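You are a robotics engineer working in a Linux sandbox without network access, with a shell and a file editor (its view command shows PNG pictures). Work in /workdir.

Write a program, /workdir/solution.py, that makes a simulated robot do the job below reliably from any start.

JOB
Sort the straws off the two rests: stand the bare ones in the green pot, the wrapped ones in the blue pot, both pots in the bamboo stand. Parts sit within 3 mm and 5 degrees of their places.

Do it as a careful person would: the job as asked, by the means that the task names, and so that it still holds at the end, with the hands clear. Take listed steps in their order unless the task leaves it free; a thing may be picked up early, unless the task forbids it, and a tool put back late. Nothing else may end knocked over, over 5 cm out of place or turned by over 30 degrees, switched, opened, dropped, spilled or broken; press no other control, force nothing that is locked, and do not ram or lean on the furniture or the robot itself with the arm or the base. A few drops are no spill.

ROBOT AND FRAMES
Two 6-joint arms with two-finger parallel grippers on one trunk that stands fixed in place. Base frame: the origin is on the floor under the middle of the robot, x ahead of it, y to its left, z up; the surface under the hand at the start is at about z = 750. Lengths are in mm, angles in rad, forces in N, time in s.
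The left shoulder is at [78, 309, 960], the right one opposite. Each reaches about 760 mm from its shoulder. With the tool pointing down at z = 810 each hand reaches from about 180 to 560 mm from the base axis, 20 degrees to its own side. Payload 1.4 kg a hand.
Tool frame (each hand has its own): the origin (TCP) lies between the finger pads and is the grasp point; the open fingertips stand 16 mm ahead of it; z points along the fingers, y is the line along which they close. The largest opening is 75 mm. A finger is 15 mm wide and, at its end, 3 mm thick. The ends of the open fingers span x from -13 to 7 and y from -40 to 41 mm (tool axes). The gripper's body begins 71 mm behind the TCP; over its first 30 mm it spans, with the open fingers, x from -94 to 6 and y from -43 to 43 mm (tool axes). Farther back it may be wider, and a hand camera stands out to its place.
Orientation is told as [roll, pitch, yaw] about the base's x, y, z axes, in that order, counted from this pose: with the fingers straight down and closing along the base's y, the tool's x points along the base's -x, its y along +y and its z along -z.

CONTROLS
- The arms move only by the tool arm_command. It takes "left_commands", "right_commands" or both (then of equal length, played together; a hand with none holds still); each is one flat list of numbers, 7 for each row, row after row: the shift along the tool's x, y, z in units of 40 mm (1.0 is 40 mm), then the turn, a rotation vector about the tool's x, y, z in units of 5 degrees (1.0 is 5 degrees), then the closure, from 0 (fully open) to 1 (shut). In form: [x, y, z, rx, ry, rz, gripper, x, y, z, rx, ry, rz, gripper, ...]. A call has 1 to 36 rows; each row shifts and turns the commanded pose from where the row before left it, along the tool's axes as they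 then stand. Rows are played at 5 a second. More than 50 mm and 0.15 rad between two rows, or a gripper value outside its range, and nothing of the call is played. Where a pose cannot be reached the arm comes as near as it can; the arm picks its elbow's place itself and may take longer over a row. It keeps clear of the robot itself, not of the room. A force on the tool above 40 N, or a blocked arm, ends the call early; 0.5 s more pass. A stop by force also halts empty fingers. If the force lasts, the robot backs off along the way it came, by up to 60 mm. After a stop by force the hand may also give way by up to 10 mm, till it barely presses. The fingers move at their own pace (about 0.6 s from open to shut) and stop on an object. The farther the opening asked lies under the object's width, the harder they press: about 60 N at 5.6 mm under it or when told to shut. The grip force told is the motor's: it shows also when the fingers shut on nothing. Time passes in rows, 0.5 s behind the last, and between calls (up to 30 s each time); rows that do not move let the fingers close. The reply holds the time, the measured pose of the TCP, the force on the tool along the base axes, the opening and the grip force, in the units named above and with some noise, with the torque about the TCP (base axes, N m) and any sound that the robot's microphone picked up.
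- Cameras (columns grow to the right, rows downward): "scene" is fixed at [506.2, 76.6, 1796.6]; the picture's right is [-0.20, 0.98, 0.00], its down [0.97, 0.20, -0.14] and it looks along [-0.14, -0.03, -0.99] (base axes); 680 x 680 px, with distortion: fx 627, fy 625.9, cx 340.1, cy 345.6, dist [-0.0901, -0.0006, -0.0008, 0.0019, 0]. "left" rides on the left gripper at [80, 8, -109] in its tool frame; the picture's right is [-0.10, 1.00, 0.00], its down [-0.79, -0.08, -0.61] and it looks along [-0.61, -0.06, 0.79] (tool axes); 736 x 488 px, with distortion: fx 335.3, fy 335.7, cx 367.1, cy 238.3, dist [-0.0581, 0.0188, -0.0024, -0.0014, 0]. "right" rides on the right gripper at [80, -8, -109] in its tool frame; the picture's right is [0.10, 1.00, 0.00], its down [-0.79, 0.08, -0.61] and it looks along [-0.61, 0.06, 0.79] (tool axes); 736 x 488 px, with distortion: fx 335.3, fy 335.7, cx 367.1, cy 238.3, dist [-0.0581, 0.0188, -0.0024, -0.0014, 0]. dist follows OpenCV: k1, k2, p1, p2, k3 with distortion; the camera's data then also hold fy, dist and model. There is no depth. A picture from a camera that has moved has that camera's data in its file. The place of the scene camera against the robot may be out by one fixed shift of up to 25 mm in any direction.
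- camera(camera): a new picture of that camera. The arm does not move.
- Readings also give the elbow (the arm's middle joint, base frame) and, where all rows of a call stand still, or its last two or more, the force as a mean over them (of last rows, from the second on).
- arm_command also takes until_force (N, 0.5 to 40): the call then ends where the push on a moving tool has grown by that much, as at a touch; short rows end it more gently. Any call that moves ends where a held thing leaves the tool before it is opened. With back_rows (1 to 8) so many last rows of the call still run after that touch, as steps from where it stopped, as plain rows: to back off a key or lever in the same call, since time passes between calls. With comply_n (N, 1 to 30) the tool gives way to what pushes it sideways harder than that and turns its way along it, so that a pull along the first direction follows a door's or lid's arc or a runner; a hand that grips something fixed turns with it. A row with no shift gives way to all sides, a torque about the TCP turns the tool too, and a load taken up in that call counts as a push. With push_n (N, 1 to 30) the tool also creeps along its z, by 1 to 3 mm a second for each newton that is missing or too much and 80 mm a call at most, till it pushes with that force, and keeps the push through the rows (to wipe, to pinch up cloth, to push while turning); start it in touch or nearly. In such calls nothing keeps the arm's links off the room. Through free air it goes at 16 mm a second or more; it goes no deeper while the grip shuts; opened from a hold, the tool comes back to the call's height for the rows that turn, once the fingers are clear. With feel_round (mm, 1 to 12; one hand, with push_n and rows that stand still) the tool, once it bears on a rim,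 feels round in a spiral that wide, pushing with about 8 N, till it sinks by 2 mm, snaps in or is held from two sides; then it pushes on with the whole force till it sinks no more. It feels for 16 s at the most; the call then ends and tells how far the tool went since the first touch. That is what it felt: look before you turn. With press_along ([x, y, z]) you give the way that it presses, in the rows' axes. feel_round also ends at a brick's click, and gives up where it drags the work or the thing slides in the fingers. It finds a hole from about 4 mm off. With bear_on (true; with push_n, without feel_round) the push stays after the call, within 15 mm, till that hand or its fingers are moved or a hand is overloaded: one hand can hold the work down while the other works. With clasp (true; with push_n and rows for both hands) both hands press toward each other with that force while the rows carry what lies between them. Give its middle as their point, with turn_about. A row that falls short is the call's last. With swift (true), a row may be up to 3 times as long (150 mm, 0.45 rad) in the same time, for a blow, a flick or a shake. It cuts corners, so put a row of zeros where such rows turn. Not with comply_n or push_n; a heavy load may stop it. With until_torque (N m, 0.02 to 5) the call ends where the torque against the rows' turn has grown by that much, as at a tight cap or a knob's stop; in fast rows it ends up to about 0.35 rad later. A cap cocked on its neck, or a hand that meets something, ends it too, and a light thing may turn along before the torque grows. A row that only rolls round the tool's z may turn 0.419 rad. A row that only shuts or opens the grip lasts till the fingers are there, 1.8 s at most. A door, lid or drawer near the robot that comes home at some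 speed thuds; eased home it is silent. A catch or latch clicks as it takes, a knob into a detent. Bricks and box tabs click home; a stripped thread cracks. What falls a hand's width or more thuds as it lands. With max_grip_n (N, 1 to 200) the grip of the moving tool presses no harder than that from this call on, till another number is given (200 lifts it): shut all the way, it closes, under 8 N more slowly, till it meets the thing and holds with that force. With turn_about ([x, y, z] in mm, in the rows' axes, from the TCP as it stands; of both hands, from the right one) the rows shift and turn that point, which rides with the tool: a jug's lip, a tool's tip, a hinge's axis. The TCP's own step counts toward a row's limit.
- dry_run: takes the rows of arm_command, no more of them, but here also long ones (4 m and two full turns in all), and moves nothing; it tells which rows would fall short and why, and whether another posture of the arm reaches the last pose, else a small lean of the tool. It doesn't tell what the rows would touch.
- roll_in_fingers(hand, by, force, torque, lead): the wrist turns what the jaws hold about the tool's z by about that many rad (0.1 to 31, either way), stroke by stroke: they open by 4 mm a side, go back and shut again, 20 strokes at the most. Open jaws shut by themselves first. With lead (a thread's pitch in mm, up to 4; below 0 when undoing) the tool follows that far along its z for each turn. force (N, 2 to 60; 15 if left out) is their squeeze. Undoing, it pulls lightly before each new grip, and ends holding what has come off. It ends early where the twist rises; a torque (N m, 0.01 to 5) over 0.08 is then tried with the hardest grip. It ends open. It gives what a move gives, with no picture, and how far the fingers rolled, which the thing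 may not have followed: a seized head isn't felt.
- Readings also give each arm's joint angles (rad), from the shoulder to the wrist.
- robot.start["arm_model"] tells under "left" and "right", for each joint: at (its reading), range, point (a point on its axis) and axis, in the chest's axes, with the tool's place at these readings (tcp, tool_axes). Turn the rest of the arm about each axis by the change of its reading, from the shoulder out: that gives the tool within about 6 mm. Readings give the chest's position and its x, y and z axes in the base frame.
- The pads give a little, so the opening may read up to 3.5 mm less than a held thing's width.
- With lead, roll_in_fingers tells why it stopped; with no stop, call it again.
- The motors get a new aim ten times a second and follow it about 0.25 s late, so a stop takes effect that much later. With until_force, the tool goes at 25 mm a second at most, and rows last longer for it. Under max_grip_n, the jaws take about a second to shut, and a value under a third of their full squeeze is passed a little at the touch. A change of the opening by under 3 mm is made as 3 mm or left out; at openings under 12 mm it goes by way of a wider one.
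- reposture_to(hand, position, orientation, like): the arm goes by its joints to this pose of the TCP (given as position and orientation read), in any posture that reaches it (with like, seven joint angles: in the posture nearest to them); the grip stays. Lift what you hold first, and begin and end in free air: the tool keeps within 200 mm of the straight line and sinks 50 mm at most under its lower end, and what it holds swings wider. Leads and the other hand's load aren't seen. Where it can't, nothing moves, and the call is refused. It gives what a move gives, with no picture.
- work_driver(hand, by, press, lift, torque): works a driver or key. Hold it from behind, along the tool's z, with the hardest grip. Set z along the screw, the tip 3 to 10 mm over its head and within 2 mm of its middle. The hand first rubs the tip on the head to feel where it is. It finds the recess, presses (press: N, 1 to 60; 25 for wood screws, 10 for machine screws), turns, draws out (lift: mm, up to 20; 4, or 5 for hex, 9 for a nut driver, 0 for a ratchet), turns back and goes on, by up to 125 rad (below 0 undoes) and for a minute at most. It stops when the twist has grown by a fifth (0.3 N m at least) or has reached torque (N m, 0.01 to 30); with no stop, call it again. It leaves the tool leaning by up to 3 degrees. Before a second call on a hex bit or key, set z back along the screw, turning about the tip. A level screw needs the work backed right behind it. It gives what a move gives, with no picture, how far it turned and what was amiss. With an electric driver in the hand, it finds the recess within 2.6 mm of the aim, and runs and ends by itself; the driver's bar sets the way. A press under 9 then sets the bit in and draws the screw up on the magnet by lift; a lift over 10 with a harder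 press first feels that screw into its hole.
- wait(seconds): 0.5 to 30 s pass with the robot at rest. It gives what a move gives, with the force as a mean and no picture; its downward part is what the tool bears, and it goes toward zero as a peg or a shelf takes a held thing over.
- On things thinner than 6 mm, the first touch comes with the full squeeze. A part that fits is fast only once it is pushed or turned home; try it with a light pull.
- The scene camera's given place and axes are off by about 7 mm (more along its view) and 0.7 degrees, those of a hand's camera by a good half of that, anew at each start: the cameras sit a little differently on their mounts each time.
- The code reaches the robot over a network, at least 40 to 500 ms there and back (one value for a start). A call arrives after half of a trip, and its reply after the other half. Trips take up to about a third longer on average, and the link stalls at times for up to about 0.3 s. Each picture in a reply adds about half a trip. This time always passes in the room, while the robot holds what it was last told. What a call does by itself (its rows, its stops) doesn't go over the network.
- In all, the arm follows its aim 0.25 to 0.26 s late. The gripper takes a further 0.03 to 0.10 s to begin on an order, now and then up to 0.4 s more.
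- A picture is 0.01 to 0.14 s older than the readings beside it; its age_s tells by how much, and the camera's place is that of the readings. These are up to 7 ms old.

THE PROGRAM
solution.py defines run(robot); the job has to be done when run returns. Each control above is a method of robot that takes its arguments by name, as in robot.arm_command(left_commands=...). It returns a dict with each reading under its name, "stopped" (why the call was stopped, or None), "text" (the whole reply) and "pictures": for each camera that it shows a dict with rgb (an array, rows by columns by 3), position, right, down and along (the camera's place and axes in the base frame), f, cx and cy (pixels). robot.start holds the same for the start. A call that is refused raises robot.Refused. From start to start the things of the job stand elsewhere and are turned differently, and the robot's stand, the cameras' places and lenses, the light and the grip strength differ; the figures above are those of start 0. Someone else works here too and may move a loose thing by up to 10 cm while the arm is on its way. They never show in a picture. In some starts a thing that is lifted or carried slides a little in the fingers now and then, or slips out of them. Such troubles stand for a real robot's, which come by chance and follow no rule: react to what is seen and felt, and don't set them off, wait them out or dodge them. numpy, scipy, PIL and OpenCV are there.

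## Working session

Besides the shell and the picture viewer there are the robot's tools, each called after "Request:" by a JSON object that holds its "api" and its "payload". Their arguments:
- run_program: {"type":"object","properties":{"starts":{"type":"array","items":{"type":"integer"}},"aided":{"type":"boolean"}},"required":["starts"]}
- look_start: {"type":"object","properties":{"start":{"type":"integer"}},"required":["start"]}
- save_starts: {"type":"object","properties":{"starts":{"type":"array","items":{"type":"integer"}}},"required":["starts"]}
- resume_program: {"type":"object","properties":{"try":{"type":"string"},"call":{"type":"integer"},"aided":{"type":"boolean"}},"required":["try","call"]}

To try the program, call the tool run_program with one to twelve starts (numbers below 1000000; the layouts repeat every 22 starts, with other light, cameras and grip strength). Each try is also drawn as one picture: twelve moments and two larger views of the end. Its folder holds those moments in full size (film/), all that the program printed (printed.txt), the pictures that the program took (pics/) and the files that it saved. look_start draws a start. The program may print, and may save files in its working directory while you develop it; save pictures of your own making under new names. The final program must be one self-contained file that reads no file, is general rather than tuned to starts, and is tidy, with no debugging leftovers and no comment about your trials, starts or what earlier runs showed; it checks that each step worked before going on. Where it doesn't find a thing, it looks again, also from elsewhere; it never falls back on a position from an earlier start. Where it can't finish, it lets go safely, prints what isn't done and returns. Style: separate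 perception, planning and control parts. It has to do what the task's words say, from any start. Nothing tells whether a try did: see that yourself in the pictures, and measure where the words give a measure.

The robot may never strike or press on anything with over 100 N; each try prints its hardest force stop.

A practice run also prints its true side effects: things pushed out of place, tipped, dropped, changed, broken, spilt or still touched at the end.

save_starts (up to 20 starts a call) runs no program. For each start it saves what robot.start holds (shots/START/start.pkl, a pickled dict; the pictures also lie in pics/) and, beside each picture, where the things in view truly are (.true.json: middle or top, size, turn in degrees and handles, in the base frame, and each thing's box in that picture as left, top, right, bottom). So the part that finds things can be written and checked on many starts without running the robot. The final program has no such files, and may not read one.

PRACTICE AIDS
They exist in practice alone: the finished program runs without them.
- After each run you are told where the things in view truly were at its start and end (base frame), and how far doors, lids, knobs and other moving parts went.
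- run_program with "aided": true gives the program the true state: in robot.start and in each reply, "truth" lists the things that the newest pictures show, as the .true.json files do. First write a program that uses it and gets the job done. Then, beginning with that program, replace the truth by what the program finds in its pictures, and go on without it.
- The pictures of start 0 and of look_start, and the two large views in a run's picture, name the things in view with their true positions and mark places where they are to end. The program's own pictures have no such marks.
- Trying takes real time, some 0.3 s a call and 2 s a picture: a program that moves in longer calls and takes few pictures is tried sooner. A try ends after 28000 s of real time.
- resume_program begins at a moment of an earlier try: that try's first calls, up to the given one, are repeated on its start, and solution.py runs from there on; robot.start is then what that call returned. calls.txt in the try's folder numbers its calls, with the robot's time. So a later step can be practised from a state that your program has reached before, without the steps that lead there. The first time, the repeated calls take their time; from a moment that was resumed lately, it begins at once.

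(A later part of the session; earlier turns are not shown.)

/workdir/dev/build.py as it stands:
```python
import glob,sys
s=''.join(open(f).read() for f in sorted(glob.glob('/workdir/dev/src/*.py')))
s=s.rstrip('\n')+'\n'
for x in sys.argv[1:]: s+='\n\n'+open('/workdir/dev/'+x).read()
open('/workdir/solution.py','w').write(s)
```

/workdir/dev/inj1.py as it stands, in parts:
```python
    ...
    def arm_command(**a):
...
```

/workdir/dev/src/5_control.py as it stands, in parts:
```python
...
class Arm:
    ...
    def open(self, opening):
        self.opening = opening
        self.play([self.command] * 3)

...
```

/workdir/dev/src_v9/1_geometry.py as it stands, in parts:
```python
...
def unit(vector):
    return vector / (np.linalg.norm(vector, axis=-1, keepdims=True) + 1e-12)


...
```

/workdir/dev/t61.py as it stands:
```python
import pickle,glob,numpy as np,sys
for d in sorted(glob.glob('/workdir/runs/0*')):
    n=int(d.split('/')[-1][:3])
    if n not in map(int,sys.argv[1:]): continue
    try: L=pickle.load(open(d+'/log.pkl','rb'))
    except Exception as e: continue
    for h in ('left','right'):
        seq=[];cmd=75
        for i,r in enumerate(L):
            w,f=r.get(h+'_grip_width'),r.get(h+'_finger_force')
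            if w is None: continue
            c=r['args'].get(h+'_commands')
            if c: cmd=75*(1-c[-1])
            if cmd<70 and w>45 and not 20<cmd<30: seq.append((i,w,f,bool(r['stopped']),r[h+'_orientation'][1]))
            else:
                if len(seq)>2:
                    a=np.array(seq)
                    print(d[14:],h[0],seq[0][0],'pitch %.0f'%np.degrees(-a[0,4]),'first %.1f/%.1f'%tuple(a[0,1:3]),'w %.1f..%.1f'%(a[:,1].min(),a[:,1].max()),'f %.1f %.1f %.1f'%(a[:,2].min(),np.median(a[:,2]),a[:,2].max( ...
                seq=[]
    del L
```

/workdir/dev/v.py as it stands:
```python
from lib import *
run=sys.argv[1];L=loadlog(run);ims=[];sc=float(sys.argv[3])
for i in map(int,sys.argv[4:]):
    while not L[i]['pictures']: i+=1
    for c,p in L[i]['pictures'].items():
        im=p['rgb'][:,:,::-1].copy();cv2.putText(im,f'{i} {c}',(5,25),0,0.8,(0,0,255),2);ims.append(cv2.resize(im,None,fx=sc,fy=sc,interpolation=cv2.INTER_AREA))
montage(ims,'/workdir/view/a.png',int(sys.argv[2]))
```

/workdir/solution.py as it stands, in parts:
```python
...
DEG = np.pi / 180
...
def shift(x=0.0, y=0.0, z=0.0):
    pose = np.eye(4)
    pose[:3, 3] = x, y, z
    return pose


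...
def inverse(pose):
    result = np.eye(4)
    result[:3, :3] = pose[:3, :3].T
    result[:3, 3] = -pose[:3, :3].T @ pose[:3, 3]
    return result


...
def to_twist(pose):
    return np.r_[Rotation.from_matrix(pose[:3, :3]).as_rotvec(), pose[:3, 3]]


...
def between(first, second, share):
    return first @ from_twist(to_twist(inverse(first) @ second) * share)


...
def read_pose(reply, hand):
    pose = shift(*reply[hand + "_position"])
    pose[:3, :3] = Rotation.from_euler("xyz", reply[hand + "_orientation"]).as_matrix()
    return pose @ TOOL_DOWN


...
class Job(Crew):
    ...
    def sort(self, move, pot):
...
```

```bash
cd /workdir/dev; python t61.py 22 23 27 > o1.txt; wc -l o1.txt; sort -k9 o1.txt | awk '{print}' | head -25; python - <<'E'
import re,numpy as np
a=[]
for l in open('o1.txt'):
    m=re.search(r'pitch (\d+) first ([\d.]+)/([\d.]+) w ([\d.]+)\.\.([\d.]+) f ([\d.]+) ([\d.]+) ([\d.]+)',l)
    if m:a.append([float(x) for x in m.groups()])
np.set_printoptions(precision=1,suppress=True)
print(np.percentile(a,[0,2,10,50,90,98,100],axis=0))
E
cd ../runs; awk '{print $1,$2,$4}' 056_start3002/calls.txt | sed -n '40,75p' | tr '\n' ';'; wc -l 056_start3002/calls.txt 055_start3002/calls.txt; sed -n '1,200p' 055_start3002/calls.txt | diff - <(sed -n '1,200p' 056_start3002/calls.txt) | head -5
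```

```text
92 o1.txt
022_start204 r 74 pitch 65 first 61.6/10.8 w 59.8..61.6 f 5.8 6.3 10.8 stops []
023_start206 l 341 pitch 64 first 65.4/5.2 w 60.9..65.4 f 5.2 6.0 6.2 stops []
023_start216 r 79 pitch 66 first 61.1/3.7 w 61.1..61.1 f 3.7 4.2 4.4 stops []
022_start189 r 47 pitch 64 first 65.1/2.6 w 61.4..65.1 f 2.6 4.3 5.3 stops []
023_start211 r 372 pitch 67 first 61.8/5.6 w 61.6..61.8 f 4.3 4.8 5.6 stops []
027_start226 r 46 pitch 65 first 61.7/4.8 w 61.7..61.7 f 4.1 4.6 5.5 stops []
023_start208 l 510 pitch 68 first 64.3/10.9 w 61.7..64.3 f 4.5 5.2 10.9 stops []
023_start208 l 78 pitch 62 first 65.3/2.8 w 61.7..65.3 f 2.8 4.5 5.3 stops []
022_start196 r 46 pitch 62 first 61.9/4.0 w 61.9..61.9 f 3.7 4.2 4.9 stops []
027_start224 l 327 pitch 69 first 62.0/5.2 w 62.0..62.0 f 3.9 4.3 5.2 stops []
023_start207 l 337 pitch 66 first 62.0/3.9 w 62.0..62.0 f 3.9 4.4 4.9 stops []
022_start186 l 44 pitch 62 first 62.7/5.9 w 62.1..62.7 f 3.7 4.0 5.9 stops []
022_start172 r 75 pitch 66 first 62.2/3.4 w 62.2..62.2 f 3.4 3.8 4.4 stops []
022_start164 l 44 pitch 62 first 62.2/4.7 w 62.2..62.2 f 4.0 4.6 4.7 stops []
022_start204 r 47 pitch 65 first 62.3/3.5 w 62.3..62.3 f 3.4 3.6 3.9 stops []
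022_start187 r 48 pitch 63 first 62.4/5.0 w 62.4..62.4 f 3.5 3.7 5.0 stops []
022_start190 l 324 pitch 67 first 62.6/5.3 w 62.4..62.6 f 3.3 3.9 5.3 stops []
027_start221 l 379 pitch 66 first 62.7/4.6 w 62.4..62.7 f 3.4 3.7 4.6 stops []
027_start220 l 346 pitch 68 first 62.8/4.2 w 62.4..62.8 f 3.6 4.1 4.5 stops []
023_start208 r 462 pitch 66 first 62.6/3.6 w 62.6..62.6 f 3.6 3.9 4.4 stops []
022_start187 r 397 pitch 63 first 62.8/4.0 w 62.8..62.8 f 3.7 4.1 4.8 stops []
027_start225 r 314 pitch 68 first 63.2/5.2 w 62.8..63.2 f 3.3 3.6 5.2 stops []
022_start196 r 329 pitch 65 first 62.9/4.1 w 62.9..62.9 f 3.2 3.8 4.1 stops []
023_start214 l 383 pitch 65 first 62.9/3.4 w 62.9..62.9 f 3.3 3.8 4.4 stops []
027_start226 r 81 pitch 65 first 63.0/3.8 w 63.0..63.0 f 3.5 3.9 4.3 stops []
[[61.  61.1  1.9 59.8 61.1  1.7  2.5  2.8]
 [62.  61.7  2.2 61.1 61.7  2.   2.6  3. ]
 [63.  62.3  2.5 62.  62.3  2.2  2.8  3.3]
 [67.  64.3  3.7 64.1 64.3  2.7  3.2  3.8]
 [71.9 65.1  5.2 65.1 65.1  3.7  4.3  5.3]
 [74.2 65.4  7.4 65.1 65.4  4.6  5.3  7.4]
 [76.  65.5 10.9 65.2 65.5  5.8  6.3 10.9]]
40 81.6 camera;41 83.0 arm_command;42 84.9 arm_command;43 86.2 arm_command;44 87.4 arm_command;45 89.2 arm_command;46 89.3 camera;47 90.5 arm_command;48 91.7 arm_command;49 92.5 arm_command;50 93.7 arm_command;51 94.8 arm_command;52 96.0 arm_command;53 96.8 arm_command;54 98.0 arm_command;55 99.2 arm_command;56 100.5 arm_command;57 101.3 arm_command;58 102.5 arm_command;59 103.7 arm_command;60 105.0 arm_command;61 105.8 arm_command;62 107.0 arm_command;63 108.2 arm_command;64 109.2 arm_command;65 110.0 arm_command;66 111.1 arm_command;67 112.3 arm_command;68 112.4 camera;69 113.6 arm_command;70 114.6 arm_command;71 115.4 arm_command;72 116.6 arm_command;73 117.8 arm_command;74 119.1 arm_command;75 119.9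 arm_command; 1585 056_start3002/calls.txt
  720 055_start3002/calls.txt
 2305 total
46,200c46,200
< 46 91.0 s arm_command
< 47 92.2 s arm_command
< 48 93.3 s arm_command
< 49 95.1 s arm_command
```

```bash
cd /workdir/dev; cat > g6.py <<'E'
HAND='left';CAPS=(3,2.4,4);REPS=20
def run(robot):
    np.set_printoptions(precision=1,suppress=True,linewidth=200)
    S=dict(cmd=read_pose(robot.start,HAND)); P0=S['cmd'].copy()
    def go(o,n=3,d=(0,0,0),**k):
        goal=shift(*d)@P0; rows=[]; start=S['cmd']
        for i in range(n):
            p=between(start,goal,(i+1)/n if np.linalg.norm(goal[:3,3]-start[:3,3])>10 else 1); t=to_twist(inverse(S['cmd'])@p); rows+=[*(t[3:]/40),*(t[:3]/(5*DEG)),1-o/75]; S['cmd']=p
        r=robot.arm_command(**{HAND+'_commands':[float(x) for x in rows]},**k)
        if r['stopped']: S['cmd']=read_pose(r,HAND)
        S['r']=r
        return r[HAND+'_grip_width'],r[HAND+'_finger_force'],bool(r['stopped']),'crack' in r['text']
    def pot(): return np.array([t['centre'] for t in robot.camera(camera='scene')['truth'] if 'blue' in t['name']][0])
    T0=T=pot();home=np.zeros(3)
    for cap in CAPS:
      out=[]
      for rep in range(REPS):
        d=(T-T0)*[1,1,0];u=d+[0,0,45]
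        go(75,3,d)
        R=[go(0,5,d,max_grip_n=cap),go(0,2,d)];z0=S['r'][HAND+'_position'][2]
        R+=[go(0,8,u),go(0,5,home+[-25,0,45]),go(0,5,home+[0,0,45])];slide=pot()[2]-T0[2]-(S['r'][HAND+'_position'][2]-z0)
        go(0,8,home-[0,0,slide]);go(75,3,home-[0,0,slide]);T=pot()
        R=np.array(R,float);out.append([R[:,0].min(),R[:,0].max(),R[0,1],R[1:,1].min(),R[:,1].max(),R[:2,2].sum(),R[2:,2].sum(),slide])
        if R[:,3].any() or abs(T[2]-T0[2])>10: print('CRACK',cap,rep,R,T);print(np.array(out));return
      a=np.array(out);print(cap,'minw maxw first minf maxf stops stops slide',T-T0);print(np.sort(a,0)[[0,1,len(a)//2,-2,-1]])
E
python build.py g6.py; tail -3 ../solution.py | cut -c1-80
```

```text
        R=np.array(R,float);out.append([R[:,0].min(),R[:,0].max(),R[0,1],R[1:,1]
        if R[:,3].any() or abs(T[2]-T0[2])>10: print('CRACK',cap,rep,R,T);print(
      a=np.array(out);print(cap,'minw maxw first minf maxf stops stops slide',T-
```

Request:
{"api": "resume_program", "payload": {"try": "037_start3002", "call": 45, "aided": true}}

```text
start 3002: the program ran to its end; ended at 718 s after 441 calls; force stops 0; side effects: none; picture: runs/060_start3002/film.png
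truly, at the start (base frame, mm): green paper pot middle [630.0, -97.0, 824.0], turned -33.0 degrees; bare straw middle [541.0, 179.0, 771.0], turned -90.0 degrees; bare straw middle [535.0, 272.0, 771.0], turned -90.0 degrees; bare straw middle [557.0, -276.0, 771.0], turned -94.0 degrees; bare straw middle [551.0, -369.0, 771.0], turned -94.0 degrees; bare straw middle [531.0, 117.0, 771.0], turned -90.0 degrees; bare straw middle [565.0, -308.0, 771.0], turned -94.0 degrees; bare straw middle [527.0, 210.0, 771.0], turned -90.0 degrees; blue paper pot middle [726.0, 36.0, 824.0], turned -158.0 degrees; sleeved straw middle [541.0, 241.0, 772.0], turned -90.0 degrees; sleeved straw middle [564.0, -401.0, 772.0], turned -94.0 degrees; sleeved straw middle [534.0, 148.0, 772.0], turned -90.0 degrees; sleeved straw middle [574.0, -246.0, 772.0], turned -94.0 degrees; sleeved straw middle [564.0, -339.0, 772.0], turned -94.0 degrees; straw rest middle [535.0, 195.0, 761.0], turned -90.0 degrees
truly, at the end (base frame, mm): green paper pot middle [630.0, -97.0, 824.0], turned -33.0 degrees; bare straw middle [541.0, 179.0, 771.0], turned -90.0 degrees; bare straw middle [535.0, 272.0, 771.0], turned -90.0 degrees; bare straw middle [557.0, -276.0, 771.0], turned -94.0 degrees; bare straw middle [531.0, 117.0, 771.0], turned -90.0 degrees; bare straw middle [565.0, -308.0, 771.0], turned -94.0 degrees; bare straw middle [527.0, 210.0, 771.0], turned -90.0 degrees; blue paper pot middle [822.0, -18.0, 783.0], turned -98.0 degrees; sleeved straw middle [541.0, 241.0, 772.0], turned -90.0 degrees; sleeved straw middle [534.0, 148.0, 772.0], turned -90.0 degrees; sleeved straw middle [574.0, -246.0, 772.0], turned -94.0 degrees; sleeved straw middle [564.0, -339.0, 772.0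], turned -94.0 degrees; bamboo stand middle [495.0, -80.0, 765.0], turned -90.0 degrees; straw rest middle [562.0, -323.0, 761.0], turned -94.0 degrees; straw rest middle [535.0, 195.0, 761.0], turned -90.0 degrees
3 minw maxw first minf maxf stops stops slide [-2. -3.  0.]
[[57.8 59.2  0.6  1.1  2.4  0.   0.  -0.4]
 [57.8 59.2  1.7  1.6  2.4  0.   0.   0.6]
 [61.5 61.9  4.2  3.1  4.2  0.   0.   1.9]
 [64.3 64.3 14.9  5.6 14.9  0.   0.   4.2]
 [66.  66.  16.3  5.9 16.3  0.   0.   4.5]]
2.4 minw maxw first minf maxf stops stops slide [-4. -5.  0.]
[[55.8 57.8  1.2  0.8  2.   0.   0.  -0.3]
 [57.1 59.2  1.4  0.8  2.   0.   0.   0. ]
 [61.5 62.2  2.4  2.2  2.9  0.   0.   1.8]
 [63.2 65.3  6.6  4.5  6.6  0.   0.   2.9]
 [65.6 65.6 13.2  5.4 13.2  0.   0.   3.3]]
CRACK 4 3 [[ 0.  11.4  0.   0. ]
 [ 0.  10.9  0.   0. ]
 [ 0.  10.9  0.   0. ]
 [ 0.  10.9  0.   0. ]
 [ 0.  10.6  0.   0. ]] [822. -18. 783.]
[[ 52.4  55.4  13.2   5.9  13.2   0.    0.    1.6]
 [ 53.7  54.1   4.    4.5   4.9   0.    0.    3.2]
 [  0.    0.    4.6   4.3   5.1   0.    0.  -46.8]
 [  0.    0.   11.4  10.6  11.4   0.    0.  -90.3]]
```

Request:
{"api": "resume_program", "payload": {"try": "058_start4016", "call": 347, "aided": true}}

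```text
start 4016: the program ran to its end; ended at 727 s after 31 calls; force stops 0; side effects: sort pot blue broken; picture: runs/061_start4016/film.png
truly, at the start (base frame, mm): green paper pot middle [587.0, -139.0, 824.0], turned 94.0 degrees; bare straw middle [411.0, 187.0, 771.0], turned -88.0 degrees; bare straw middle [402.0, 280.0, 771.0], turned -88.0 degrees; bare straw middle [457.0, -310.0, 771.0], turned -93.0 degrees; bare straw middle [451.0, -403.0, 771.0], turned -93.0 degrees; bare straw middle [402.0, 125.0, 771.0], turned -88.0 degrees; bare straw middle [465.0, -342.0, 771.0], turned -93.0 degrees; bare straw middle [396.0, 217.0, 771.0], turned -88.0 degrees; blue paper pot middle [491.0, -22.0, 824.0], turned -98.0 degrees; sleeved straw middle [408.0, 249.0, 772.0], turned -88.0 degrees; sleeved straw middle [465.0, -435.0, 772.0], turned -93.0 degrees; sleeved straw middle [404.0, 156.0, 772.0], turned -88.0 degrees; sleeved straw middle [473.0, -280.0, 772.0], turned -93.0 degrees; sleeved straw middle [463.0, -373.0, 772.0], turned -93.0 degrees; bamboo stand middle [345.0, -80.0, 765.0], turned -90.0 degrees; straw rest middle [404.0, 202.0, 761.0], turned -88.0 degrees
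truly, at the end (base frame, mm): green paper pot middle [345.0, -144.0, 832.0], turned 138.0 degrees; bare straw middle [362.0, -145.0, 857.0], turned -43.0 degrees; bare straw middle [370.0, -147.0, 861.0], turned -53.0 degrees; bare straw middle [344.0, -122.0, 859.0], turned -32.0 degrees; bare straw middle [356.0, -135.0, 859.0], turned -24.0 degrees; bare straw middle [342.0, -164.0, 857.0], turned -48.0 degrees; bare straw middle [351.0, -130.0, 856.0], turned -23.0 degrees; bare straw middle [359.0, -126.0, 859.0], turned -72.0 degrees; blue paper pot middle [490.0, -23.0, 824.0], turned -99.0 degrees; sleeved straw middle [501.0, -45.0, 860.0], turned -128.0 degrees; sleeved straw middle [505.0, -13.0, 859.0], turned -57.0 degrees; sleeved straw middle [505.0, -38.0, 860.0], turned -179.0 degrees; sleeved straw middle [513.0, -26.0, 861.0], turned -39.0 degrees; sleeved straw middle [496.0, 1.0, 862.0], turned -46.0 degrees; bamboo stand middle [345.0, -80.0, 765.0], turned -90.0 degrees; straw rest middle [404.0, 202.0, 761.0], turned -88.0 degrees
CRACK 3 2 [[59.4  7.6  0.   0. ]
 [55.2 17.4  0.   0. ]
 [55.8  6.9  0.   1. ]
 [55.8  7.3  0.   0. ]
 [55.8  7.1  0.   0. ]] [490. -23. 824.]
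[[63.6 63.6  3.3  3.3  4.   0.   0.   0.1]
 [62.7 62.7  4.2  2.9  4.2  0.   0.   0.3]
 [55.2 59.4  7.6  6.9 17.4  0.   0.   0.4]]
```

```bash
cd /workdir/runs; for d in 058_*; do echo "$d: $(grep -h squeeze $d/dev.txt | sed 's/  squeeze//' | tr '\n' '|')"; done; echo; for d in 052_*; do echo "$d: $(grep -h 'squeeze\|shut [0-9]* 6[0-9]' $d/dev.txt | sed 's/  squeeze//' | tr '\n' '|')"; done; grep -h "left the tool" 058_*/dev.txt | head -8 | cut -c1-420
```

```text
058_start4016:  306 65.1/3.0S 65.1/3.1 65.0| 349 63.0/4.1S 62.4/4.8 65.0| 447 63.6/4.5S 63.6/5.0 65.0|
058_start4017:  44 65.5/2.7 65.5/3.4 65.0| 360 65.5/2.9 65.5/2.7 65.0| 399 65.1/2.2S 65.3/2.0 65.0|
058_start4018:  304 63.9/3.3S 63.9/3.7 65.0| 350 63.6/2.3S 63.6/3.3 65.0|
058_start4019:  301 65.6/2.5 65.6/2.6 65.0| 347 65.6/2.4 65.6/2.7 65.0|
058_start4020:  702 65.2/2.6S 65.2/2.8 65.0| 780 65.0/0.1 65.0/0.0 65.0| 814 65.0/0.2 65.0/0.1 65.0| 848 65.0/0.1 65.0/0.1 65.0|
058_start4021:  372 65.3/3.0 65.3/2.3 65.0| 407 65.5/2.9 65.5/2.7 65.0|
058_start4022:  46 65.4/2.4 65.4/2.3 65.0| 85 65.4/2.2 65.4/2.4 65.0| 400 65.1/2.8S 65.1/2.2 65.0| 424 65.4/2.7 65.4/2.6 65.0| 473 65.4/2.4 65.4/2.9 65.0|
058_start4023:  307 65.3/2.7 65.3/1.9 65.0| 350 65.6/1.9 65.6/2.4 65.0|
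058_start4024:  46 65.6/3.2 65.6/3.1 65.0| 325 65.3/3.2 65.3/3.0 65.0| 368 65.3/1.9 65.3/2.2 65.0|
058_start4025:  310 65.4/2.9 65.4/2.5 65.0| 356 65.4/2.2 65.4/2.4 65.0|
058_start4032:  47 65.3/2.1 65.3/2.3 65.0| 78 65.3/2.4 65.3/2.2 65.0| 425 65.1/1.9S 65.1/2.1 65.0| 472 65.5/2.5 65.5/2.6 65.0|
058_start4036:  48 65.4/1.9 65.4/2.1 65.0| 440 65.4/2.4 65.4/3.0 65.0| 485 65.4/2.8 65.4/2.2 65.0|

052_start4004:  302 71.0/0.5 67.4/2.0 61.4/5.3 63.6/3.7| 350 70.8/0.7 67.0/2.3 61.4/5.0 61.4/4.6|
052_start4005:  333 71.1/0.5 66.4/1.9 63.2/3.5 63.2/3.6| 381 71.1/0.7 66.4/1.8 63.2/4.0 63.2/3.8|
052_start4006:  308 71.1/1.1 66.3/8.2 63.3/3.8 63.3/4.2| 351 71.1/0.4 68.1/0.1 60.0/7.6 63.6/1.6|
052_start4007:  309 71.0/1.0 67.4/2.1 62.2/4.0 62.2/4.7| 354 71.0/0.9 69.5/5.8 64.5/1.7 63.4/4.0|
052_start4008:  308 71.0/0.5 67.4/1.6 64.0/3.2 64.0/3.4| 355 71.0/0.3 67.2/1.2 63.8/2.3 63.8/3.1|
052_start4009:  322 71.0/0.8 67.3/1.4 64.0/3.3 64.0/3.0| 363 71.0/0.6 67.3/1.4 64.0/3.5 64.0/3.3|
052_start4010:  50 71.1/0.2 66.8/2.0 63.4/3.2 63.4/3.9| 85 71.1/0.8 67.3/1.2 63.0/3.5 63.0/3.8| 413 71.1/0.4 66.4/1.9 63.4/4.6 63.4/3.8| 460 71.1/0.3 66.4/1.7 63.4/3.9 63.4/3.6|
052_start4011:  351 71.0/1.1 65.8/3.5 64.3/4.0 64.3/4.2| 401 69.8/1.1 66.2/1.9 63.4/0.1 63.7/2.1|
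052_start4012:  318 71.1/0.8 67.3/1.5 64.1/2.7 64.1/3.0| 365 71.1/0.7 67.5/1.4 64.3/3.7 64.3/3.4|
052_start4013:  284 71.0/0.1 67.9/2.0 63.7/0.0 64.0/1.9| 325 69.6/1.0 66.8/2.0 63.7/3.1 63.7/3.3|
052_start4014:  53 71.0/0.6 67.3/0.6 63.5/1.1 63.9/1.7| 481 71.0/0.4 62.9/22.9 63.2/4.1 63.2/3.2| 526 71.0/0.5 67.3/0.7 63.9/2.2 63.9/2.5|
052_start4015:  48 71.2/0.3 66.4/2.3 64.0/3.4 64.0/3.1| 437 71.2/0.3 66.4/2.2 64.0/3.4 64.0/3.7| 481 71.2/0.1 66.4/1.8 64.0/2.7 64.0/3.6|
   # 401 stopped in row 4 (right hand): the held thing left the tool; the commanded pose is now the measured one ['stopped in row 4 (right hand): the held thing left the tool; the commanded pose is now the measured one']
TROUBLE 401 the right arm stopped: stopped in row 4 (right hand): the held thing left the tool; the commanded pose is now the measured one
   # 402 stopped in row 6 (right hand): the held thing left the tool; the commanded pose is now the measured one ['stopped in row 6 (right hand): the held thing left the tool; the commanded pose is now the measured one']
TROUBLE 402 the right arm stopped: stopped in row 6 (right hand): the held thing left the tool; the commanded pose is now the measured one
   # 403 stopped in row 4 (right hand): the held thing left the tool; the commanded pose is now the measured one ['stopped in row 4 (right hand): the held thing left the tool; the commanded pose is now the measured one']
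TROUBLE 403 the right arm stopped: stopped in row 4 (right hand): the held thing left the tool; the commanded pose is now the measured one
```

```bash
cd /workdir/dev; python v.py 058_start4016 2 1 341 344 352 353
```

```text
(no output)
```

View /workdir/view/a.png

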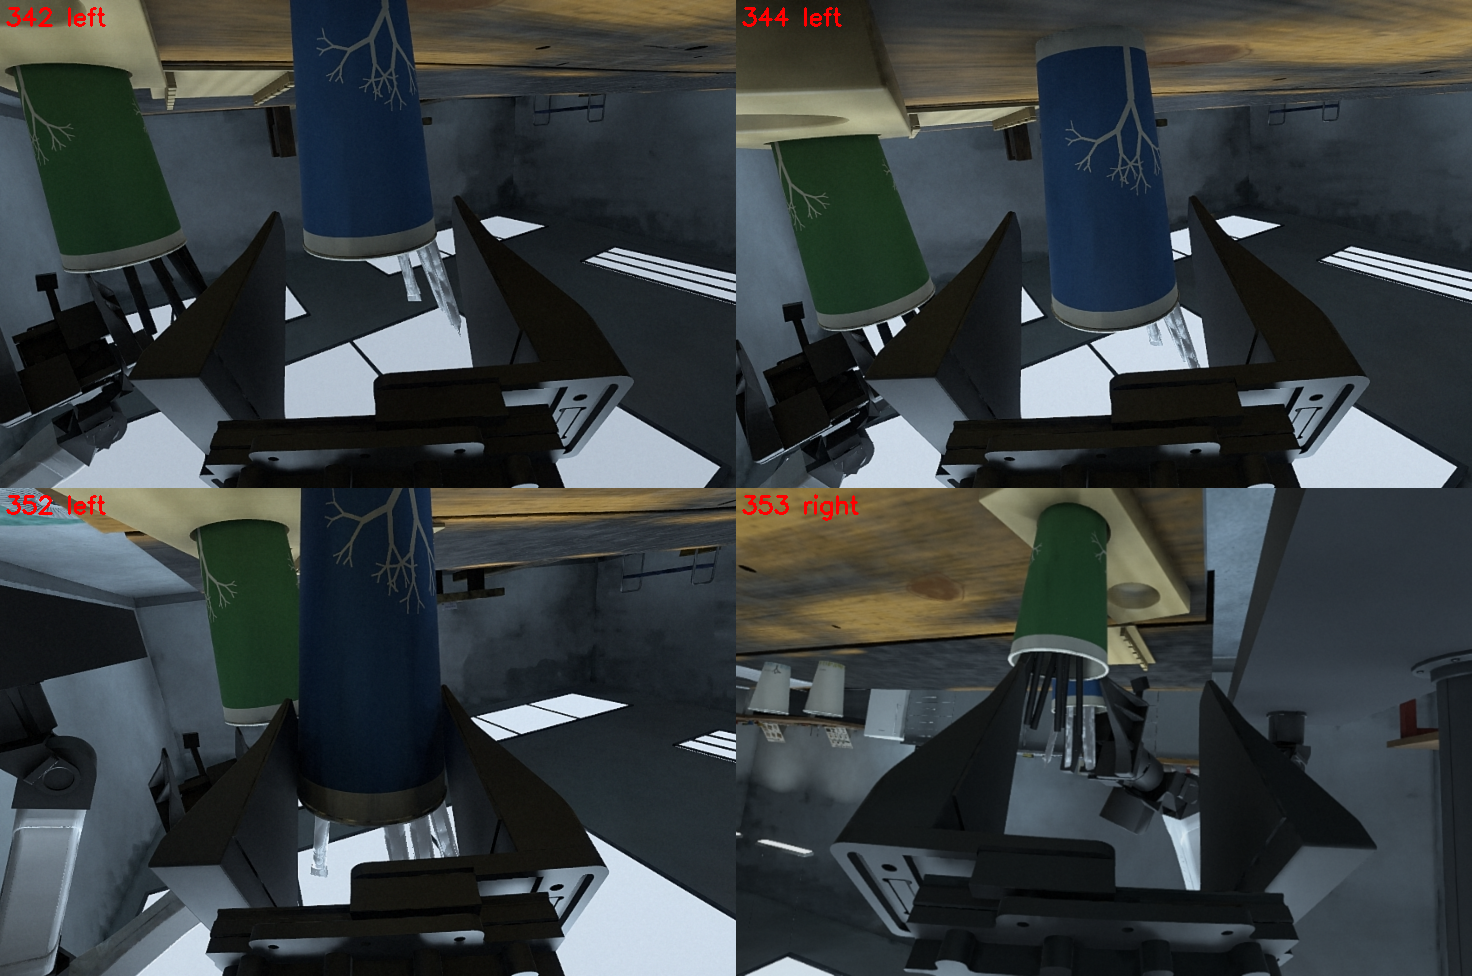

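```bash
cd /workdir/dev; cat > g7.py <<'E'
HAND='left';AIMS=np.arange(66.6,63.3,-0.2)
def run(robot):
    np.set_printoptions(precision=1,suppress=True,linewidth=200)
    S=dict(cmd=read_pose(robot.start,HAND)); P0=S['cmd'].copy()
    def f(r): return '%.1f/%.1f%s'%(r[HAND+'_grip_width'],r[HAND+'_finger_force'],'S'*bool(r['stopped'])+'CRACK'*('crack' in r['text']))
    def go(o,n=3,d=(0,0,0),**k):
        goal=shift(*d)@P0; rows=[]; start=S['cmd']
        for i in range(n):
            p=between(start,goal,(i+1)/n if np.linalg.norm(goal[:3,3]-start[:3,3])>10 else 1); t=to_twist(inverse(S['cmd'])@p); rows+=[*(t[3:]/40),*(t[:3]/(5*DEG)),1-o/75]; S['cmd']=p
        r=robot.arm_command(**{HAND+'_commands':[float(x) for x in rows]},**k)
        if r['stopped']: S['cmd']=read_pose(r,HAND)
        return f(r)
    def pot(): return np.array([t['centre'] for t in robot.camera(camera='scene')['truth'] if 'blue' in t['name']][0])
    T0=T=pot();back=-unit(P0[:3,2]*[1,1,0])*60
    go(75,8,back,max_grip_n=200);E={}
    for o in AIMS:
        E[o]=[]
        for rep in range(2): E[o].append(go(o,2,back));go(75,2,back)
    go(75,8)
    for o in AIMS:
        d=(pot()-T0)*[1,1,0];go(75,3,d);s='%.1f empty %s'%(o,' '.join(E[o]))
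        for rep in range(3):
            s+=' | '+' '.join([go(o,3,d)]+[f(robot.wait(seconds=0.5)) for _ in range(3)]);go(75,2,d)
        print(s)
        if 'CRACK' in s: break
E
python build.py g7.py
```

```text
(no output)
```

Request:
{"api": "resume_program", "payload": {"try": "058_start4016", "call": 347, "aided": true}}

```text
start 4016: the program ran to its end; ended at 1069 s after 360 calls; force stops 0; side effects: none; picture: runs/062_start4016/film.png
truly, at the start (base frame, mm): green paper pot middle [587.0, -139.0, 824.0], turned 94.0 degrees; bare straw middle [411.0, 187.0, 771.0], turned -88.0 degrees; bare straw middle [402.0, 280.0, 771.0], turned -88.0 degrees; bare straw middle [457.0, -310.0, 771.0], turned -93.0 degrees; bare straw middle [451.0, -403.0, 771.0], turned -93.0 degrees; bare straw middle [402.0, 125.0, 771.0], turned -88.0 degrees; bare straw middle [465.0, -342.0, 771.0], turned -93.0 degrees; bare straw middle [396.0, 217.0, 771.0], turned -88.0 degrees; blue paper pot middle [491.0, -22.0, 824.0], turned -98.0 degrees; sleeved straw middle [408.0, 249.0, 772.0], turned -88.0 degrees; sleeved straw middle [465.0, -435.0, 772.0], turned -93.0 degrees; sleeved straw middle [404.0, 156.0, 772.0], turned -88.0 degrees; sleeved straw middle [473.0, -280.0, 772.0], turned -93.0 degrees; sleeved straw middle [463.0, -373.0, 772.0], turned -93.0 degrees; bamboo stand middle [345.0, -80.0, 765.0], turned -90.0 degrees; straw rest middle [404.0, 202.0, 761.0], turned -88.0 degrees
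truly, at the end (base frame, mm): green paper pot middle [345.0, -144.0, 832.0], turned 138.0 degrees; bare straw middle [362.0, -145.0, 857.0], turned -43.0 degrees; bare straw middle [370.0, -147.0, 861.0], turned -53.0 degrees; bare straw middle [344.0, -122.0, 859.0], turned -32.0 degrees; bare straw middle [356.0, -135.0, 859.0], turned -24.0 degrees; bare straw middle [342.0, -164.0, 857.0], turned -48.0 degrees; bare straw middle [351.0, -130.0, 856.0], turned -23.0 degrees; bare straw middle [359.0, -126.0, 859.0], turned -72.0 degrees; blue paper pot middle [483.0, -37.0, 824.0], turned -106.0 degrees; sleeved straw middle [482.0, -59.0, 860.0], turned -90.0 degrees; sleeved straw middle [496.0, -49.0, 858.0], turned -59.0 degrees; sleeved straw middle [489.0, -58.0, 860.0], turned 126.0 degrees; sleeved straw middle [498.0, -62.0, 863.0], turned -67.0 degrees; sleeved straw middle [506.0, -52.0, 863.0], turned -70.0 degrees; bamboo stand middle [345.0, -80.0, 765.0], turned -90.0 degrees; straw rest middle [404.0, 202.0, 761.0], turned -88.0 degrees
66.6 empty 66.9/0.0 66.9/0.0 | 62.7/7.7S 66.6/2.3 66.6/1.9 66.6/0.8 | 64.8/2.8S 65.4/2.2 65.4/2.2 65.4/2.6 | 64.5/3.2S 65.1/3.0 65.1/2.7 65.1/2.2
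66.4 empty 66.0/0.1 66.0/0.0 | 66.3/1.8S 66.3/2.1 66.3/2.0 66.3/2.4 | 66.3/2.0S 66.3/2.2 66.3/2.0 66.3/1.9 | 66.3/1.9S 66.3/2.0 66.3/1.8 66.3/2.0
66.2 empty 66.0/0.1 66.0/0.0 | 66.3/1.9S 66.3/2.5 66.3/1.6 66.3/1.7 | 66.3/1.5S 66.3/2.3 66.3/1.7 66.3/1.6 | 66.3/2.5S 66.3/2.3 66.3/1.8 66.3/2.0
66.0 empty 66.0/0.0 66.0/0.1 | 64.5/3.0S 64.5/2.9 64.5/2.7 64.5/2.6 | 63.6/4.0S 75.0/0.0 65.1/2.3 65.1/2.4 | 66.3/0.4S 66.3/1.8 66.3/1.5 66.3/2.1
65.8 empty 66.0/0.2 66.0/0.1 | 65.4/1.4S 66.0/2.1 66.0/1.7 66.0/1.9 | 63.3/3.6S 65.1/2.3 65.1/2.4 65.1/2.6 | 63.9/2.6S 62.7/37.0 65.7/2.0 65.7/1.8
65.6 empty 66.0/0.1 66.0/0.1 | 63.9/3.1S 63.9/2.9 63.9/2.3 63.9/3.0 | 66.3/2.2S 64.8/1.6 64.8/2.4 64.8/2.0 | 65.7/0.1S 66.0/2.1 66.0/2.1 66.0/1.3
65.4 empty 65.1/0.1 65.1/0.0 | 65.4/1.7S 65.4/1.8 65.4/2.5 65.4/2.1 | 65.4/2.4S 65.4/1.9 65.4/2.2 65.4/1.8 | 65.4/2.2S 65.4/1.8 65.4/2.6 65.4/1.9
65.2 empty 65.1/0.0 65.1/0.1 | 65.4/2.3S 65.4/1.9 65.4/1.9 65.4/1.5 | 65.4/1.8S 65.4/2.1 65.4/2.4 65.4/1.9 | 65.4/2.4S 65.4/2.4 65.4/2.0 65.4/2.1
65.0 empty 65.1/0.0 65.1/0.1 | 62.7/4.3S 64.5/2.4 64.5/2.3 64.5/2.3 | 62.7/3.6S 65.1/2.0 65.4/2.3 65.4/1.5 | 63.0/3.1S 60.6/30.1 58.2/17.4 65.1/1.9
64.8 empty 65.1/0.1 65.1/0.1 | 63.9/2.5S 63.9/3.2 63.9/2.3 63.9/2.6 | 62.4/3.8S 64.2/8.1 64.8/2.0 64.8/1.5 | 63.9/2.4S 63.9/2.4 63.9/2.3 63.9/2.4
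64.6 empty 65.1/0.1 65.1/0.0 | 64.5/0.1S 64.8/0.1 64.8/1.6 64.8/1.8 | 63.0/2.9S 63.0/2.8 63.0/2.8 63.0/3.2 | 64.8/2.2S 64.5/1.5 64.5/2.1 64.5/2.3
64.4 empty 63.9/0.0 63.9/0.0 | 63.0/3.3S 62.7/3.1 62.7/2.7 62.7/2.7 | 62.7/4.4S 62.1/3.6 64.8/0.2 64.5/1.9 | 65.1/1.9S 64.5/2.1 64.5/2.1 64.5/1.8
64.2 empty 63.9/0.0 63.9/0.0 | 61.8/3.6S 64.2/1.4 64.5/1.7 64.5/1.9 | 64.2/2.4S 64.2/1.6 64.2/1.5 64.2/1.6 | 64.2/1.7S 64.2/1.7 64.2/1.9 64.2/1.6
64.0 empty 63.9/0.1 63.9/0.0 | 62.4/3.3S 62.4/2.7 62.4/3.0 62.4/2.9 | 62.4/2.6S 62.4/3.0 62.4/2.7 62.4/3.0 | 61.8/4.2S 60.3/7.4 64.2/2.6 64.2/2.2
63.8 empty 63.9/0.1 63.9/0.1 | 63.3/0.0S 63.9/2.2 63.9/2.7 63.9/1.9 | 61.8/3.9S 61.2/4.8 57.9/19.0 63.9/2.6 | 62.1/3.5S 62.1/3.0 62.1/2.7 62.1/3.4
63.6 empty 63.9/0.1 63.9/0.1 | 61.8/3.3S 57.3/19.0 63.9/2.5 63.6/2.0 | 62.4/2.7S 62.4/2.6 62.4/3.0 62.4/2.5 | 61.5/3.8S 61.2/4.7 62.1/5.1 63.6/2.1
63.4 empty 63.0/0.1 63.0/0.1 | 63.6/2.1S 63.6/1.9 63.6/1.6 63.6/1.8 | 62.1/2.4S 62.1/3.0 62.1/2.8 62.1/2.1 | 63.3/2.2S 63.3/1.9 63.3/2.4 63.3/2.5
```

Request:
{"api": "resume_program", "payload": {"try": "037_start3002", "call": 45, "aided": true}}

```text
start 3002: the program ran to its end; ended at 485 s after 360 calls; force stops 0; side effects: none; picture: runs/063_start3002/film.png
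truly, at the start (base frame, mm): green paper pot middle [630.0, -97.0, 824.0], turned -33.0 degrees; bare straw middle [541.0, 179.0, 771.0], turned -90.0 degrees; bare straw middle [535.0, 272.0, 771.0], turned -90.0 degrees; bare straw middle [557.0, -276.0, 771.0], turned -94.0 degrees; bare straw middle [551.0, -369.0, 771.0], turned -94.0 degrees; bare straw middle [531.0, 117.0, 771.0], turned -90.0 degrees; bare straw middle [565.0, -308.0, 771.0], turned -94.0 degrees; bare straw middle [527.0, 210.0, 771.0], turned -90.0 degrees; blue paper pot middle [726.0, 36.0, 824.0], turned -158.0 degrees; sleeved straw middle [541.0, 241.0, 772.0], turned -90.0 degrees; sleeved straw middle [564.0, -401.0, 772.0], turned -94.0 degrees; sleeved straw middle [534.0, 148.0, 772.0], turned -90.0 degrees; sleeved straw middle [574.0, -246.0, 772.0], turned -94.0 degrees; sleeved straw middle [564.0, -339.0, 772.0], turned -94.0 degrees; straw rest middle [535.0, 195.0, 761.0], turned -90.0 degrees
truly, at the end (base frame, mm): green paper pot middle [630.0, -97.0, 824.0], turned -33.0 degrees; bare straw middle [541.0, 179.0, 771.0], turned -90.0 degrees; bare straw middle [535.0, 272.0, 771.0], turned -90.0 degrees; bare straw middle [557.0, -276.0, 771.0], turned -94.0 degrees; bare straw middle [531.0, 117.0, 771.0], turned -90.0 degrees; bare straw middle [565.0, -308.0, 771.0], turned -94.0 degrees; bare straw middle [527.0, 210.0, 771.0], turned -90.0 degrees; blue paper pot middle [736.0, 35.0, 824.0], turned -162.0 degrees; sleeved straw middle [541.0, 241.0, 772.0], turned -90.0 degrees; sleeved straw middle [534.0, 148.0, 772.0], turned -90.0 degrees; sleeved straw middle [574.0, -246.0, 772.0], turned -94.0 degrees; sleeved straw middle [564.0, -339.0, 772.0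], turned -94.0 degrees; bamboo stand middle [495.0, -80.0, 765.0], turned -90.0 degrees; straw rest middle [562.0, -323.0, 761.0], turned -94.0 degrees; straw rest middle [535.0, 195.0, 761.0], turned -90.0 degrees
66.6 empty 67.0/0.0 67.0/0.2 | 66.6/1.7S 66.6/1.7 66.6/1.4 66.6/1.6 | 65.6/1.8S 65.6/1.6 65.6/1.4 65.6/2.0 | 67.0/0.2S 66.3/0.0 66.6/1.9 66.6/1.5
66.4 empty 66.0/0.0 66.0/0.0 | 66.0/2.0S 66.0/2.1 66.0/2.6 66.0/2.5 | 65.3/1.9S 65.3/2.4 65.3/2.2 65.3/1.4 | 66.3/1.6S 66.3/2.2 66.3/1.1 66.3/2.1
66.2 empty 66.0/0.0 66.0/0.0 | 66.3/1.9S 66.3/1.8 66.3/1.6 66.3/2.0 | 66.3/1.5S 66.3/1.8 66.3/1.5 66.3/1.2 | 66.3/1.8S 66.3/1.6 66.3/2.3 66.3/1.7
66.0 empty 66.0/0.0 66.0/0.1 | 66.3/2.1 66.3/1.9 66.3/2.0 66.3/1.7 | 66.3/1.5 66.3/2.1 66.3/2.2 66.3/1.4 | 66.3/1.9 66.3/2.4 66.3/2.1 66.3/2.2
65.8 empty 66.0/0.1 66.0/0.1 | 64.6/3.3S 64.3/2.7 64.3/2.6 64.3/2.5 | 65.3/0.1S 66.0/2.2 66.0/1.7 66.0/1.5 | 66.0/1.5 66.3/1.7 66.3/1.6 66.3/1.9
65.6 empty 66.0/0.2 66.0/0.1 | 67.0/1.6S 65.6/2.2 65.6/1.4 65.6/1.9 | 59.8/4.3S 66.0/1.5 66.0/1.7 66.0/1.8 | 66.3/1.5S 66.0/1.4 66.0/1.4 66.0/1.1
65.4 empty 64.9/0.0 64.9/0.1 | 63.9/2.9S 64.3/2.5 64.3/2.6 64.3/2.2 | 65.3/1.6S 65.3/2.0 65.3/1.3 65.3/1.3 | 65.3/1.9S 65.3/1.7 65.3/2.1 65.3/2.0
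65.2 empty 64.9/0.0 64.9/0.1 | 65.3/1.8 65.3/1.6 65.3/1.8 65.3/1.5 | 65.3/1.3 65.3/1.6 65.3/1.8 65.3/1.4 | 65.3/1.6S 65.3/1.9 65.3/1.5 65.3/1.6
65.0 empty 64.9/0.0 64.9/0.1 | 65.3/2.2 65.3/1.5 65.3/1.9 65.3/2.4 | 65.3/1.8 65.3/2.3 65.3/2.1 65.3/1.9 | 65.3/1.9 65.3/2.2 65.3/2.0 65.3/2.4
64.8 empty 64.9/0.0 64.9/0.1 | 63.9/2.6S 63.9/2.4 63.9/2.6 63.9/2.4 | 63.9/1.8S 63.9/1.7 63.9/2.1 63.9/1.3 | 64.3/2.1S 64.3/2.5 64.3/1.6 64.3/1.8
64.6 empty 64.9/0.0 64.9/0.1 | 64.6/0.1S 64.9/1.4 64.9/1.8 64.9/1.8 | 63.6/2.4S 63.6/2.4 63.6/2.7 63.6/2.7 | 64.9/1.7S 64.6/2.1 64.6/2.0 64.6/2.2
64.4 empty 63.9/0.1 63.9/0.0 | 63.2/3.0S 63.2/2.7 63.2/3.0 63.2/2.3 | 64.3/1.6S 64.3/2.0 64.3/2.1 64.3/1.7 | 64.3/1.8S 64.3/2.3 64.3/2.4 64.3/1.5
64.2 empty 63.9/0.1 63.9/0.1 | 64.3/1.5S 64.3/1.6 64.3/1.4 64.3/1.5 | 64.3/1.8S 64.3/2.1 64.3/1.7 64.3/1.4 | 64.3/1.0S 64.3/1.9 64.3/2.5 64.3/2.2
64.0 empty 63.9/0.0 63.9/0.0 | 64.3/2.2 64.3/1.8 64.3/1.8 64.3/2.4 | 64.3/1.4 64.3/1.7 64.3/2.3 64.3/1.5 | 64.3/1.5 64.3/1.8 64.3/1.9 64.3/1.9
63.8 empty 63.9/0.1 63.9/0.0 | 63.2/2.6S 63.2/2.5 63.2/2.7 63.2/2.2 | 63.2/2.7S 63.2/2.6 63.2/2.3 63.2/2.4 | 63.2/1.4S 63.2/2.0 63.2/2.5 63.2/2.4
63.6 empty 63.9/0.0 63.9/0.1 | 64.3/2.5S 64.3/3.4 63.6/2.1 63.9/2.4 | 62.9/1.9S 62.9/1.9 62.9/1.8 62.9/1.7 | 63.6/0.0S 63.6/1.9 63.6/1.9 63.6/1.5
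63.4 empty 62.9/0.1 62.9/0.1 | 62.9/2.4S 62.9/2.2 62.9/2.1 62.9/2.4 | 63.2/1.7S 63.2/2.6 63.2/2.2 63.2/1.9 | 63.2/2.4S 63.2/2.3 63.2/1.9 63.2/2.2
```

```bash
cd /workdir/dev; cat > g8.py <<'E'
HAND='left';REPS=14
VARIANTS=[[(67.4,200)],[(66.4,200)],[(65.4,200)],[(68.4,200),(0,2)],[(66.4,200),(0,2)],[(68.4,200),(0,3)],[(66.4,200),(0,3)]]
def run(robot):
    np.set_printoptions(precision=1,suppress=True,linewidth=200)
    S=dict(cmd=read_pose(robot.start,HAND)); P0=S['cmd'].copy()
    def rd(r): S['r']=r;return r[HAND+'_grip_width'],r[HAND+'_finger_force'],bool(r['stopped']),'crack' in r['text']
    def go(o,n=3,d=(0,0,0),**k):
        goal=shift(*d)@P0; rows=[]; start=S['cmd']
        for i in range(n):
            p=between(start,goal,(i+1)/n if np.linalg.norm(goal[:3,3]-start[:3,3])>10 else 1); t=to_twist(inverse(S['cmd'])@p); rows+=[*(t[3:]/40),*(t[:3]/(5*DEG)),1-o/75]; S['cmd']=p
        r=robot.arm_command(**{HAND+'_commands':[float(x) for x in rows]},**k)
        if r['stopped']: S['cmd']=read_pose(r,HAND)
        return rd(r)
    def pot(): return np.array([t['centre'] for t in robot.camera(camera='scene')['truth'] if 'blue' in t['name']][0])
    T0=T=pot();home=np.zeros(3)
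    for V in VARIANTS:
      out=[]
      for rep in range(REPS):
        d=(T-T0)*[1,1,0];u=d+[0,0,45]
        go(75,3,d,max_grip_n=200);R=[]
        for o,cap in V: R+=[go(o,3,d,max_grip_n=cap),rd(robot.wait(seconds=0.5))]
        R+=[rd(robot.wait(seconds=0.5))];z0=S['r'][HAND+'_position'][2];n=len(R)
        R+=[go(o,8,u),go(o,5,home+[-25,0,45]),go(o,5,home+[0,0,45])];slide=pot()[2]-T0[2]-(S['r'][HAND+'_position'][2]-z0)
        for _ in range(4):
            if not go(o,8,home-[0,0,slide])[2]: break
        go(75,3,home-[0,0,slide]);T=pot()
        R=np.array(R,float);out.append([R[:,0].min(),R[n-1:,0].min(),R[n-1:,0].max(),R[n-1:,1].min(),R[n-1:,1].max(),R[:n,2].sum(),R[n:,2].sum(),slide])
        if R[:,3].any() or abs(T[2]-T0[2])>10: print('CRACK',V,rep,R,T);print(np.array(out));return
      a=np.array(out);print(V,'minw | w w f f stops stops slide',T-T0,a[:,5:7].sum(0));print(np.sort(a,0)[[0,1,len(a)//2,-2,-1]])
E
python build.py g8.py
```

```text
(no output)
```

Request:
{"api": "resume_program", "payload": {"try": "058_start4016", "call": 347, "aided": true}}

```text
start 4016: the program ran to its end; ended at 2179 s after 1191 calls; force stops 0; side effects: sort wrapped is still touched; picture: runs/064_start4016/film.png
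truly, at the start (base frame, mm): green paper pot middle [587.0, -139.0, 824.0], turned 94.0 degrees; bare straw middle [411.0, 187.0, 771.0], turned -88.0 degrees; bare straw middle [402.0, 280.0, 771.0], turned -88.0 degrees; bare straw middle [457.0, -310.0, 771.0], turned -93.0 degrees; bare straw middle [451.0, -403.0, 771.0], turned -93.0 degrees; bare straw middle [402.0, 125.0, 771.0], turned -88.0 degrees; bare straw middle [465.0, -342.0, 771.0], turned -93.0 degrees; bare straw middle [396.0, 217.0, 771.0], turned -88.0 degrees; blue paper pot middle [491.0, -22.0, 824.0], turned -98.0 degrees; sleeved straw middle [408.0, 249.0, 772.0], turned -88.0 degrees; sleeved straw middle [465.0, -435.0, 772.0], turned -93.0 degrees; sleeved straw middle [404.0, 156.0, 772.0], turned -88.0 degrees; sleeved straw middle [473.0, -280.0, 772.0], turned -93.0 degrees; sleeved straw middle [463.0, -373.0, 772.0], turned -93.0 degrees; bamboo stand middle [345.0, -80.0, 765.0], turned -90.0 degrees; straw rest middle [404.0, 202.0, 761.0], turned -88.0 degrees
truly, at the end (base frame, mm): green paper pot middle [345.0, -144.0, 832.0], turned 138.0 degrees; bare straw middle [362.0, -145.0, 857.0], turned -43.0 degrees; bare straw middle [370.0, -147.0, 861.0], turned -53.0 degrees; bare straw middle [344.0, -122.0, 859.0], turned -32.0 degrees; bare straw middle [356.0, -135.0, 859.0], turned -24.0 degrees; bare straw middle [342.0, -164.0, 857.0], turned -48.0 degrees; bare straw middle [351.0, -130.0, 856.0], turned -23.0 degrees; bare straw middle [359.0, -126.0, 859.0], turned -72.0 degrees; blue paper pot middle [492.0, -24.0, 824.0], turned -101.0 degrees; sleeved straw middle [500.0, -46.0, 859.0], turned -156.0 degrees; sleeved straw middle [508.0, -33.0,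 857.0], turned 164.0 degrees; sleeved straw middle [508.0, -42.0, 861.0], turned 39.0 degrees; sleeved straw middle [492.0, -1.0, 861.0], turned 146.0 degrees; sleeved straw middle [483.0, 2.0, 863.0], turned 14.0 degrees; bamboo stand middle [345.0, -80.0, 765.0], turned -90.0 degrees; straw rest middle [404.0, 202.0, 761.0], turned -88.0 degrees
[(67.4, 200)] minw | w w f f stops stops slide [-1. -2.  0.] [14.  0.]
[[67.2 67.2 67.2  1.1  1.8  1.   0.   0.1]
 [67.2 67.2 67.2  1.1  1.9  1.   0.   0.4]
 [67.2 67.2 67.2  1.5  2.1  1.   0.   0.8]
 [67.2 67.2 67.2  1.8  2.5  1.   0.   1.2]
 [67.5 67.5 67.5  1.9  2.5  1.   0.   2.2]]
[(66.4, 200)] minw | w w f f stops stops slide [-1. -1.  0.] [14.  0.]
[[66.3 66.3 66.3  1.5  2.1  1.   0.  -0.1]
 [66.3 66.3 66.3  1.5  2.2  1.   0.   0. ]
 [66.3 66.3 66.3  1.9  2.5  1.   0.   0.5]
 [66.3 66.3 66.3  2.2  2.6  1.   0.   0.8]
 [66.3 66.3 66.3  2.2  2.9  1.   0.   1. ]]
[(65.4, 200)] minw | w w f f stops stops slide [-2.  0.  0.] [14.  0.]
[[65.4 65.4 65.4  1.7  2.7  1.   0.  -0.5]
 [65.4 65.4 65.4  1.7  2.7  1.   0.   0. ]
 [65.4 65.4 65.4  2.1  3.   1.   0.   0.8]
 [65.4 65.4 65.4  2.6  3.3  1.   0.   1. ]
 [65.4 65.4 65.4  2.6  3.4  1.   0.   1. ]]
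[(68.4, 200), (0, 2)] minw | w w f f stops stops slide [-1. -1.  0.] [14.  0.]
[[62.7 62.7 62.7  0.7  1.5  1.   0.  -0.2]
 [63.6 63.6 63.6  0.7  1.5  1.   0.   0.1]
 [68.1 68.1 68.1  1.2  1.9  1.   0.   0.8]
 [68.1 68.4 68.4  2.9  3.7  1.   0.   1.4]
 [68.1 68.4 68.4  3.2  4.2  1.   0.   1.4]]
[(66.4, 200), (0, 2)] minw | w w f f stops stops slide [-1. -1.  0.] [14.  0.]
[[66.3 66.3 66.3  1.6  2.1  1.   0.  -0.1]
 [66.3 66.3 66.3  1.6  2.2  1.   0.   0. ]
 [66.3 66.3 66.3  1.9  2.6  1.   0.   0.5]
 [66.3 66.3 66.3  2.2  2.8  1.   0.   1. ]
 [66.3 66.3 66.3  2.2  2.8  1.   0.   1.2]]
[(68.4, 200), (0, 3)] minw | w w f f stops stops slide [-2. -1.  0.] [14.  0.]
[[63.  63.  63.   1.4  2.1  1.   0.  -0.1]
 [63.3 63.3 63.3  1.9  2.4  1.   0.   0. ]
 [63.9 63.9 63.9  3.1  3.8  1.   0.   0.4]
 [66.6 66.6 66.6  3.5  4.4  1.   0.   1.2]
 [67.2 67.2 67.2  3.7  5.1  1.   0.   1.2]]
[(66.4, 200), (0, 3)] minw | w w f f stops stops slide [ 0. -2.  0.] [14.  0.]
[[62.4 62.4 62.4  1.6  2.1  1.   0.  -0.3]
 [66.3 66.3 66.3  1.6  2.2  1.   0.  -0.2]
 [66.3 66.3 66.3  1.9  2.6  1.   0.   0.7]
 [66.3 66.3 66.3  2.2  3.2  1.   0.   1.7]
 [66.3 66.3 66.3  3.6  3.9  1.   0.   3.2]]
```

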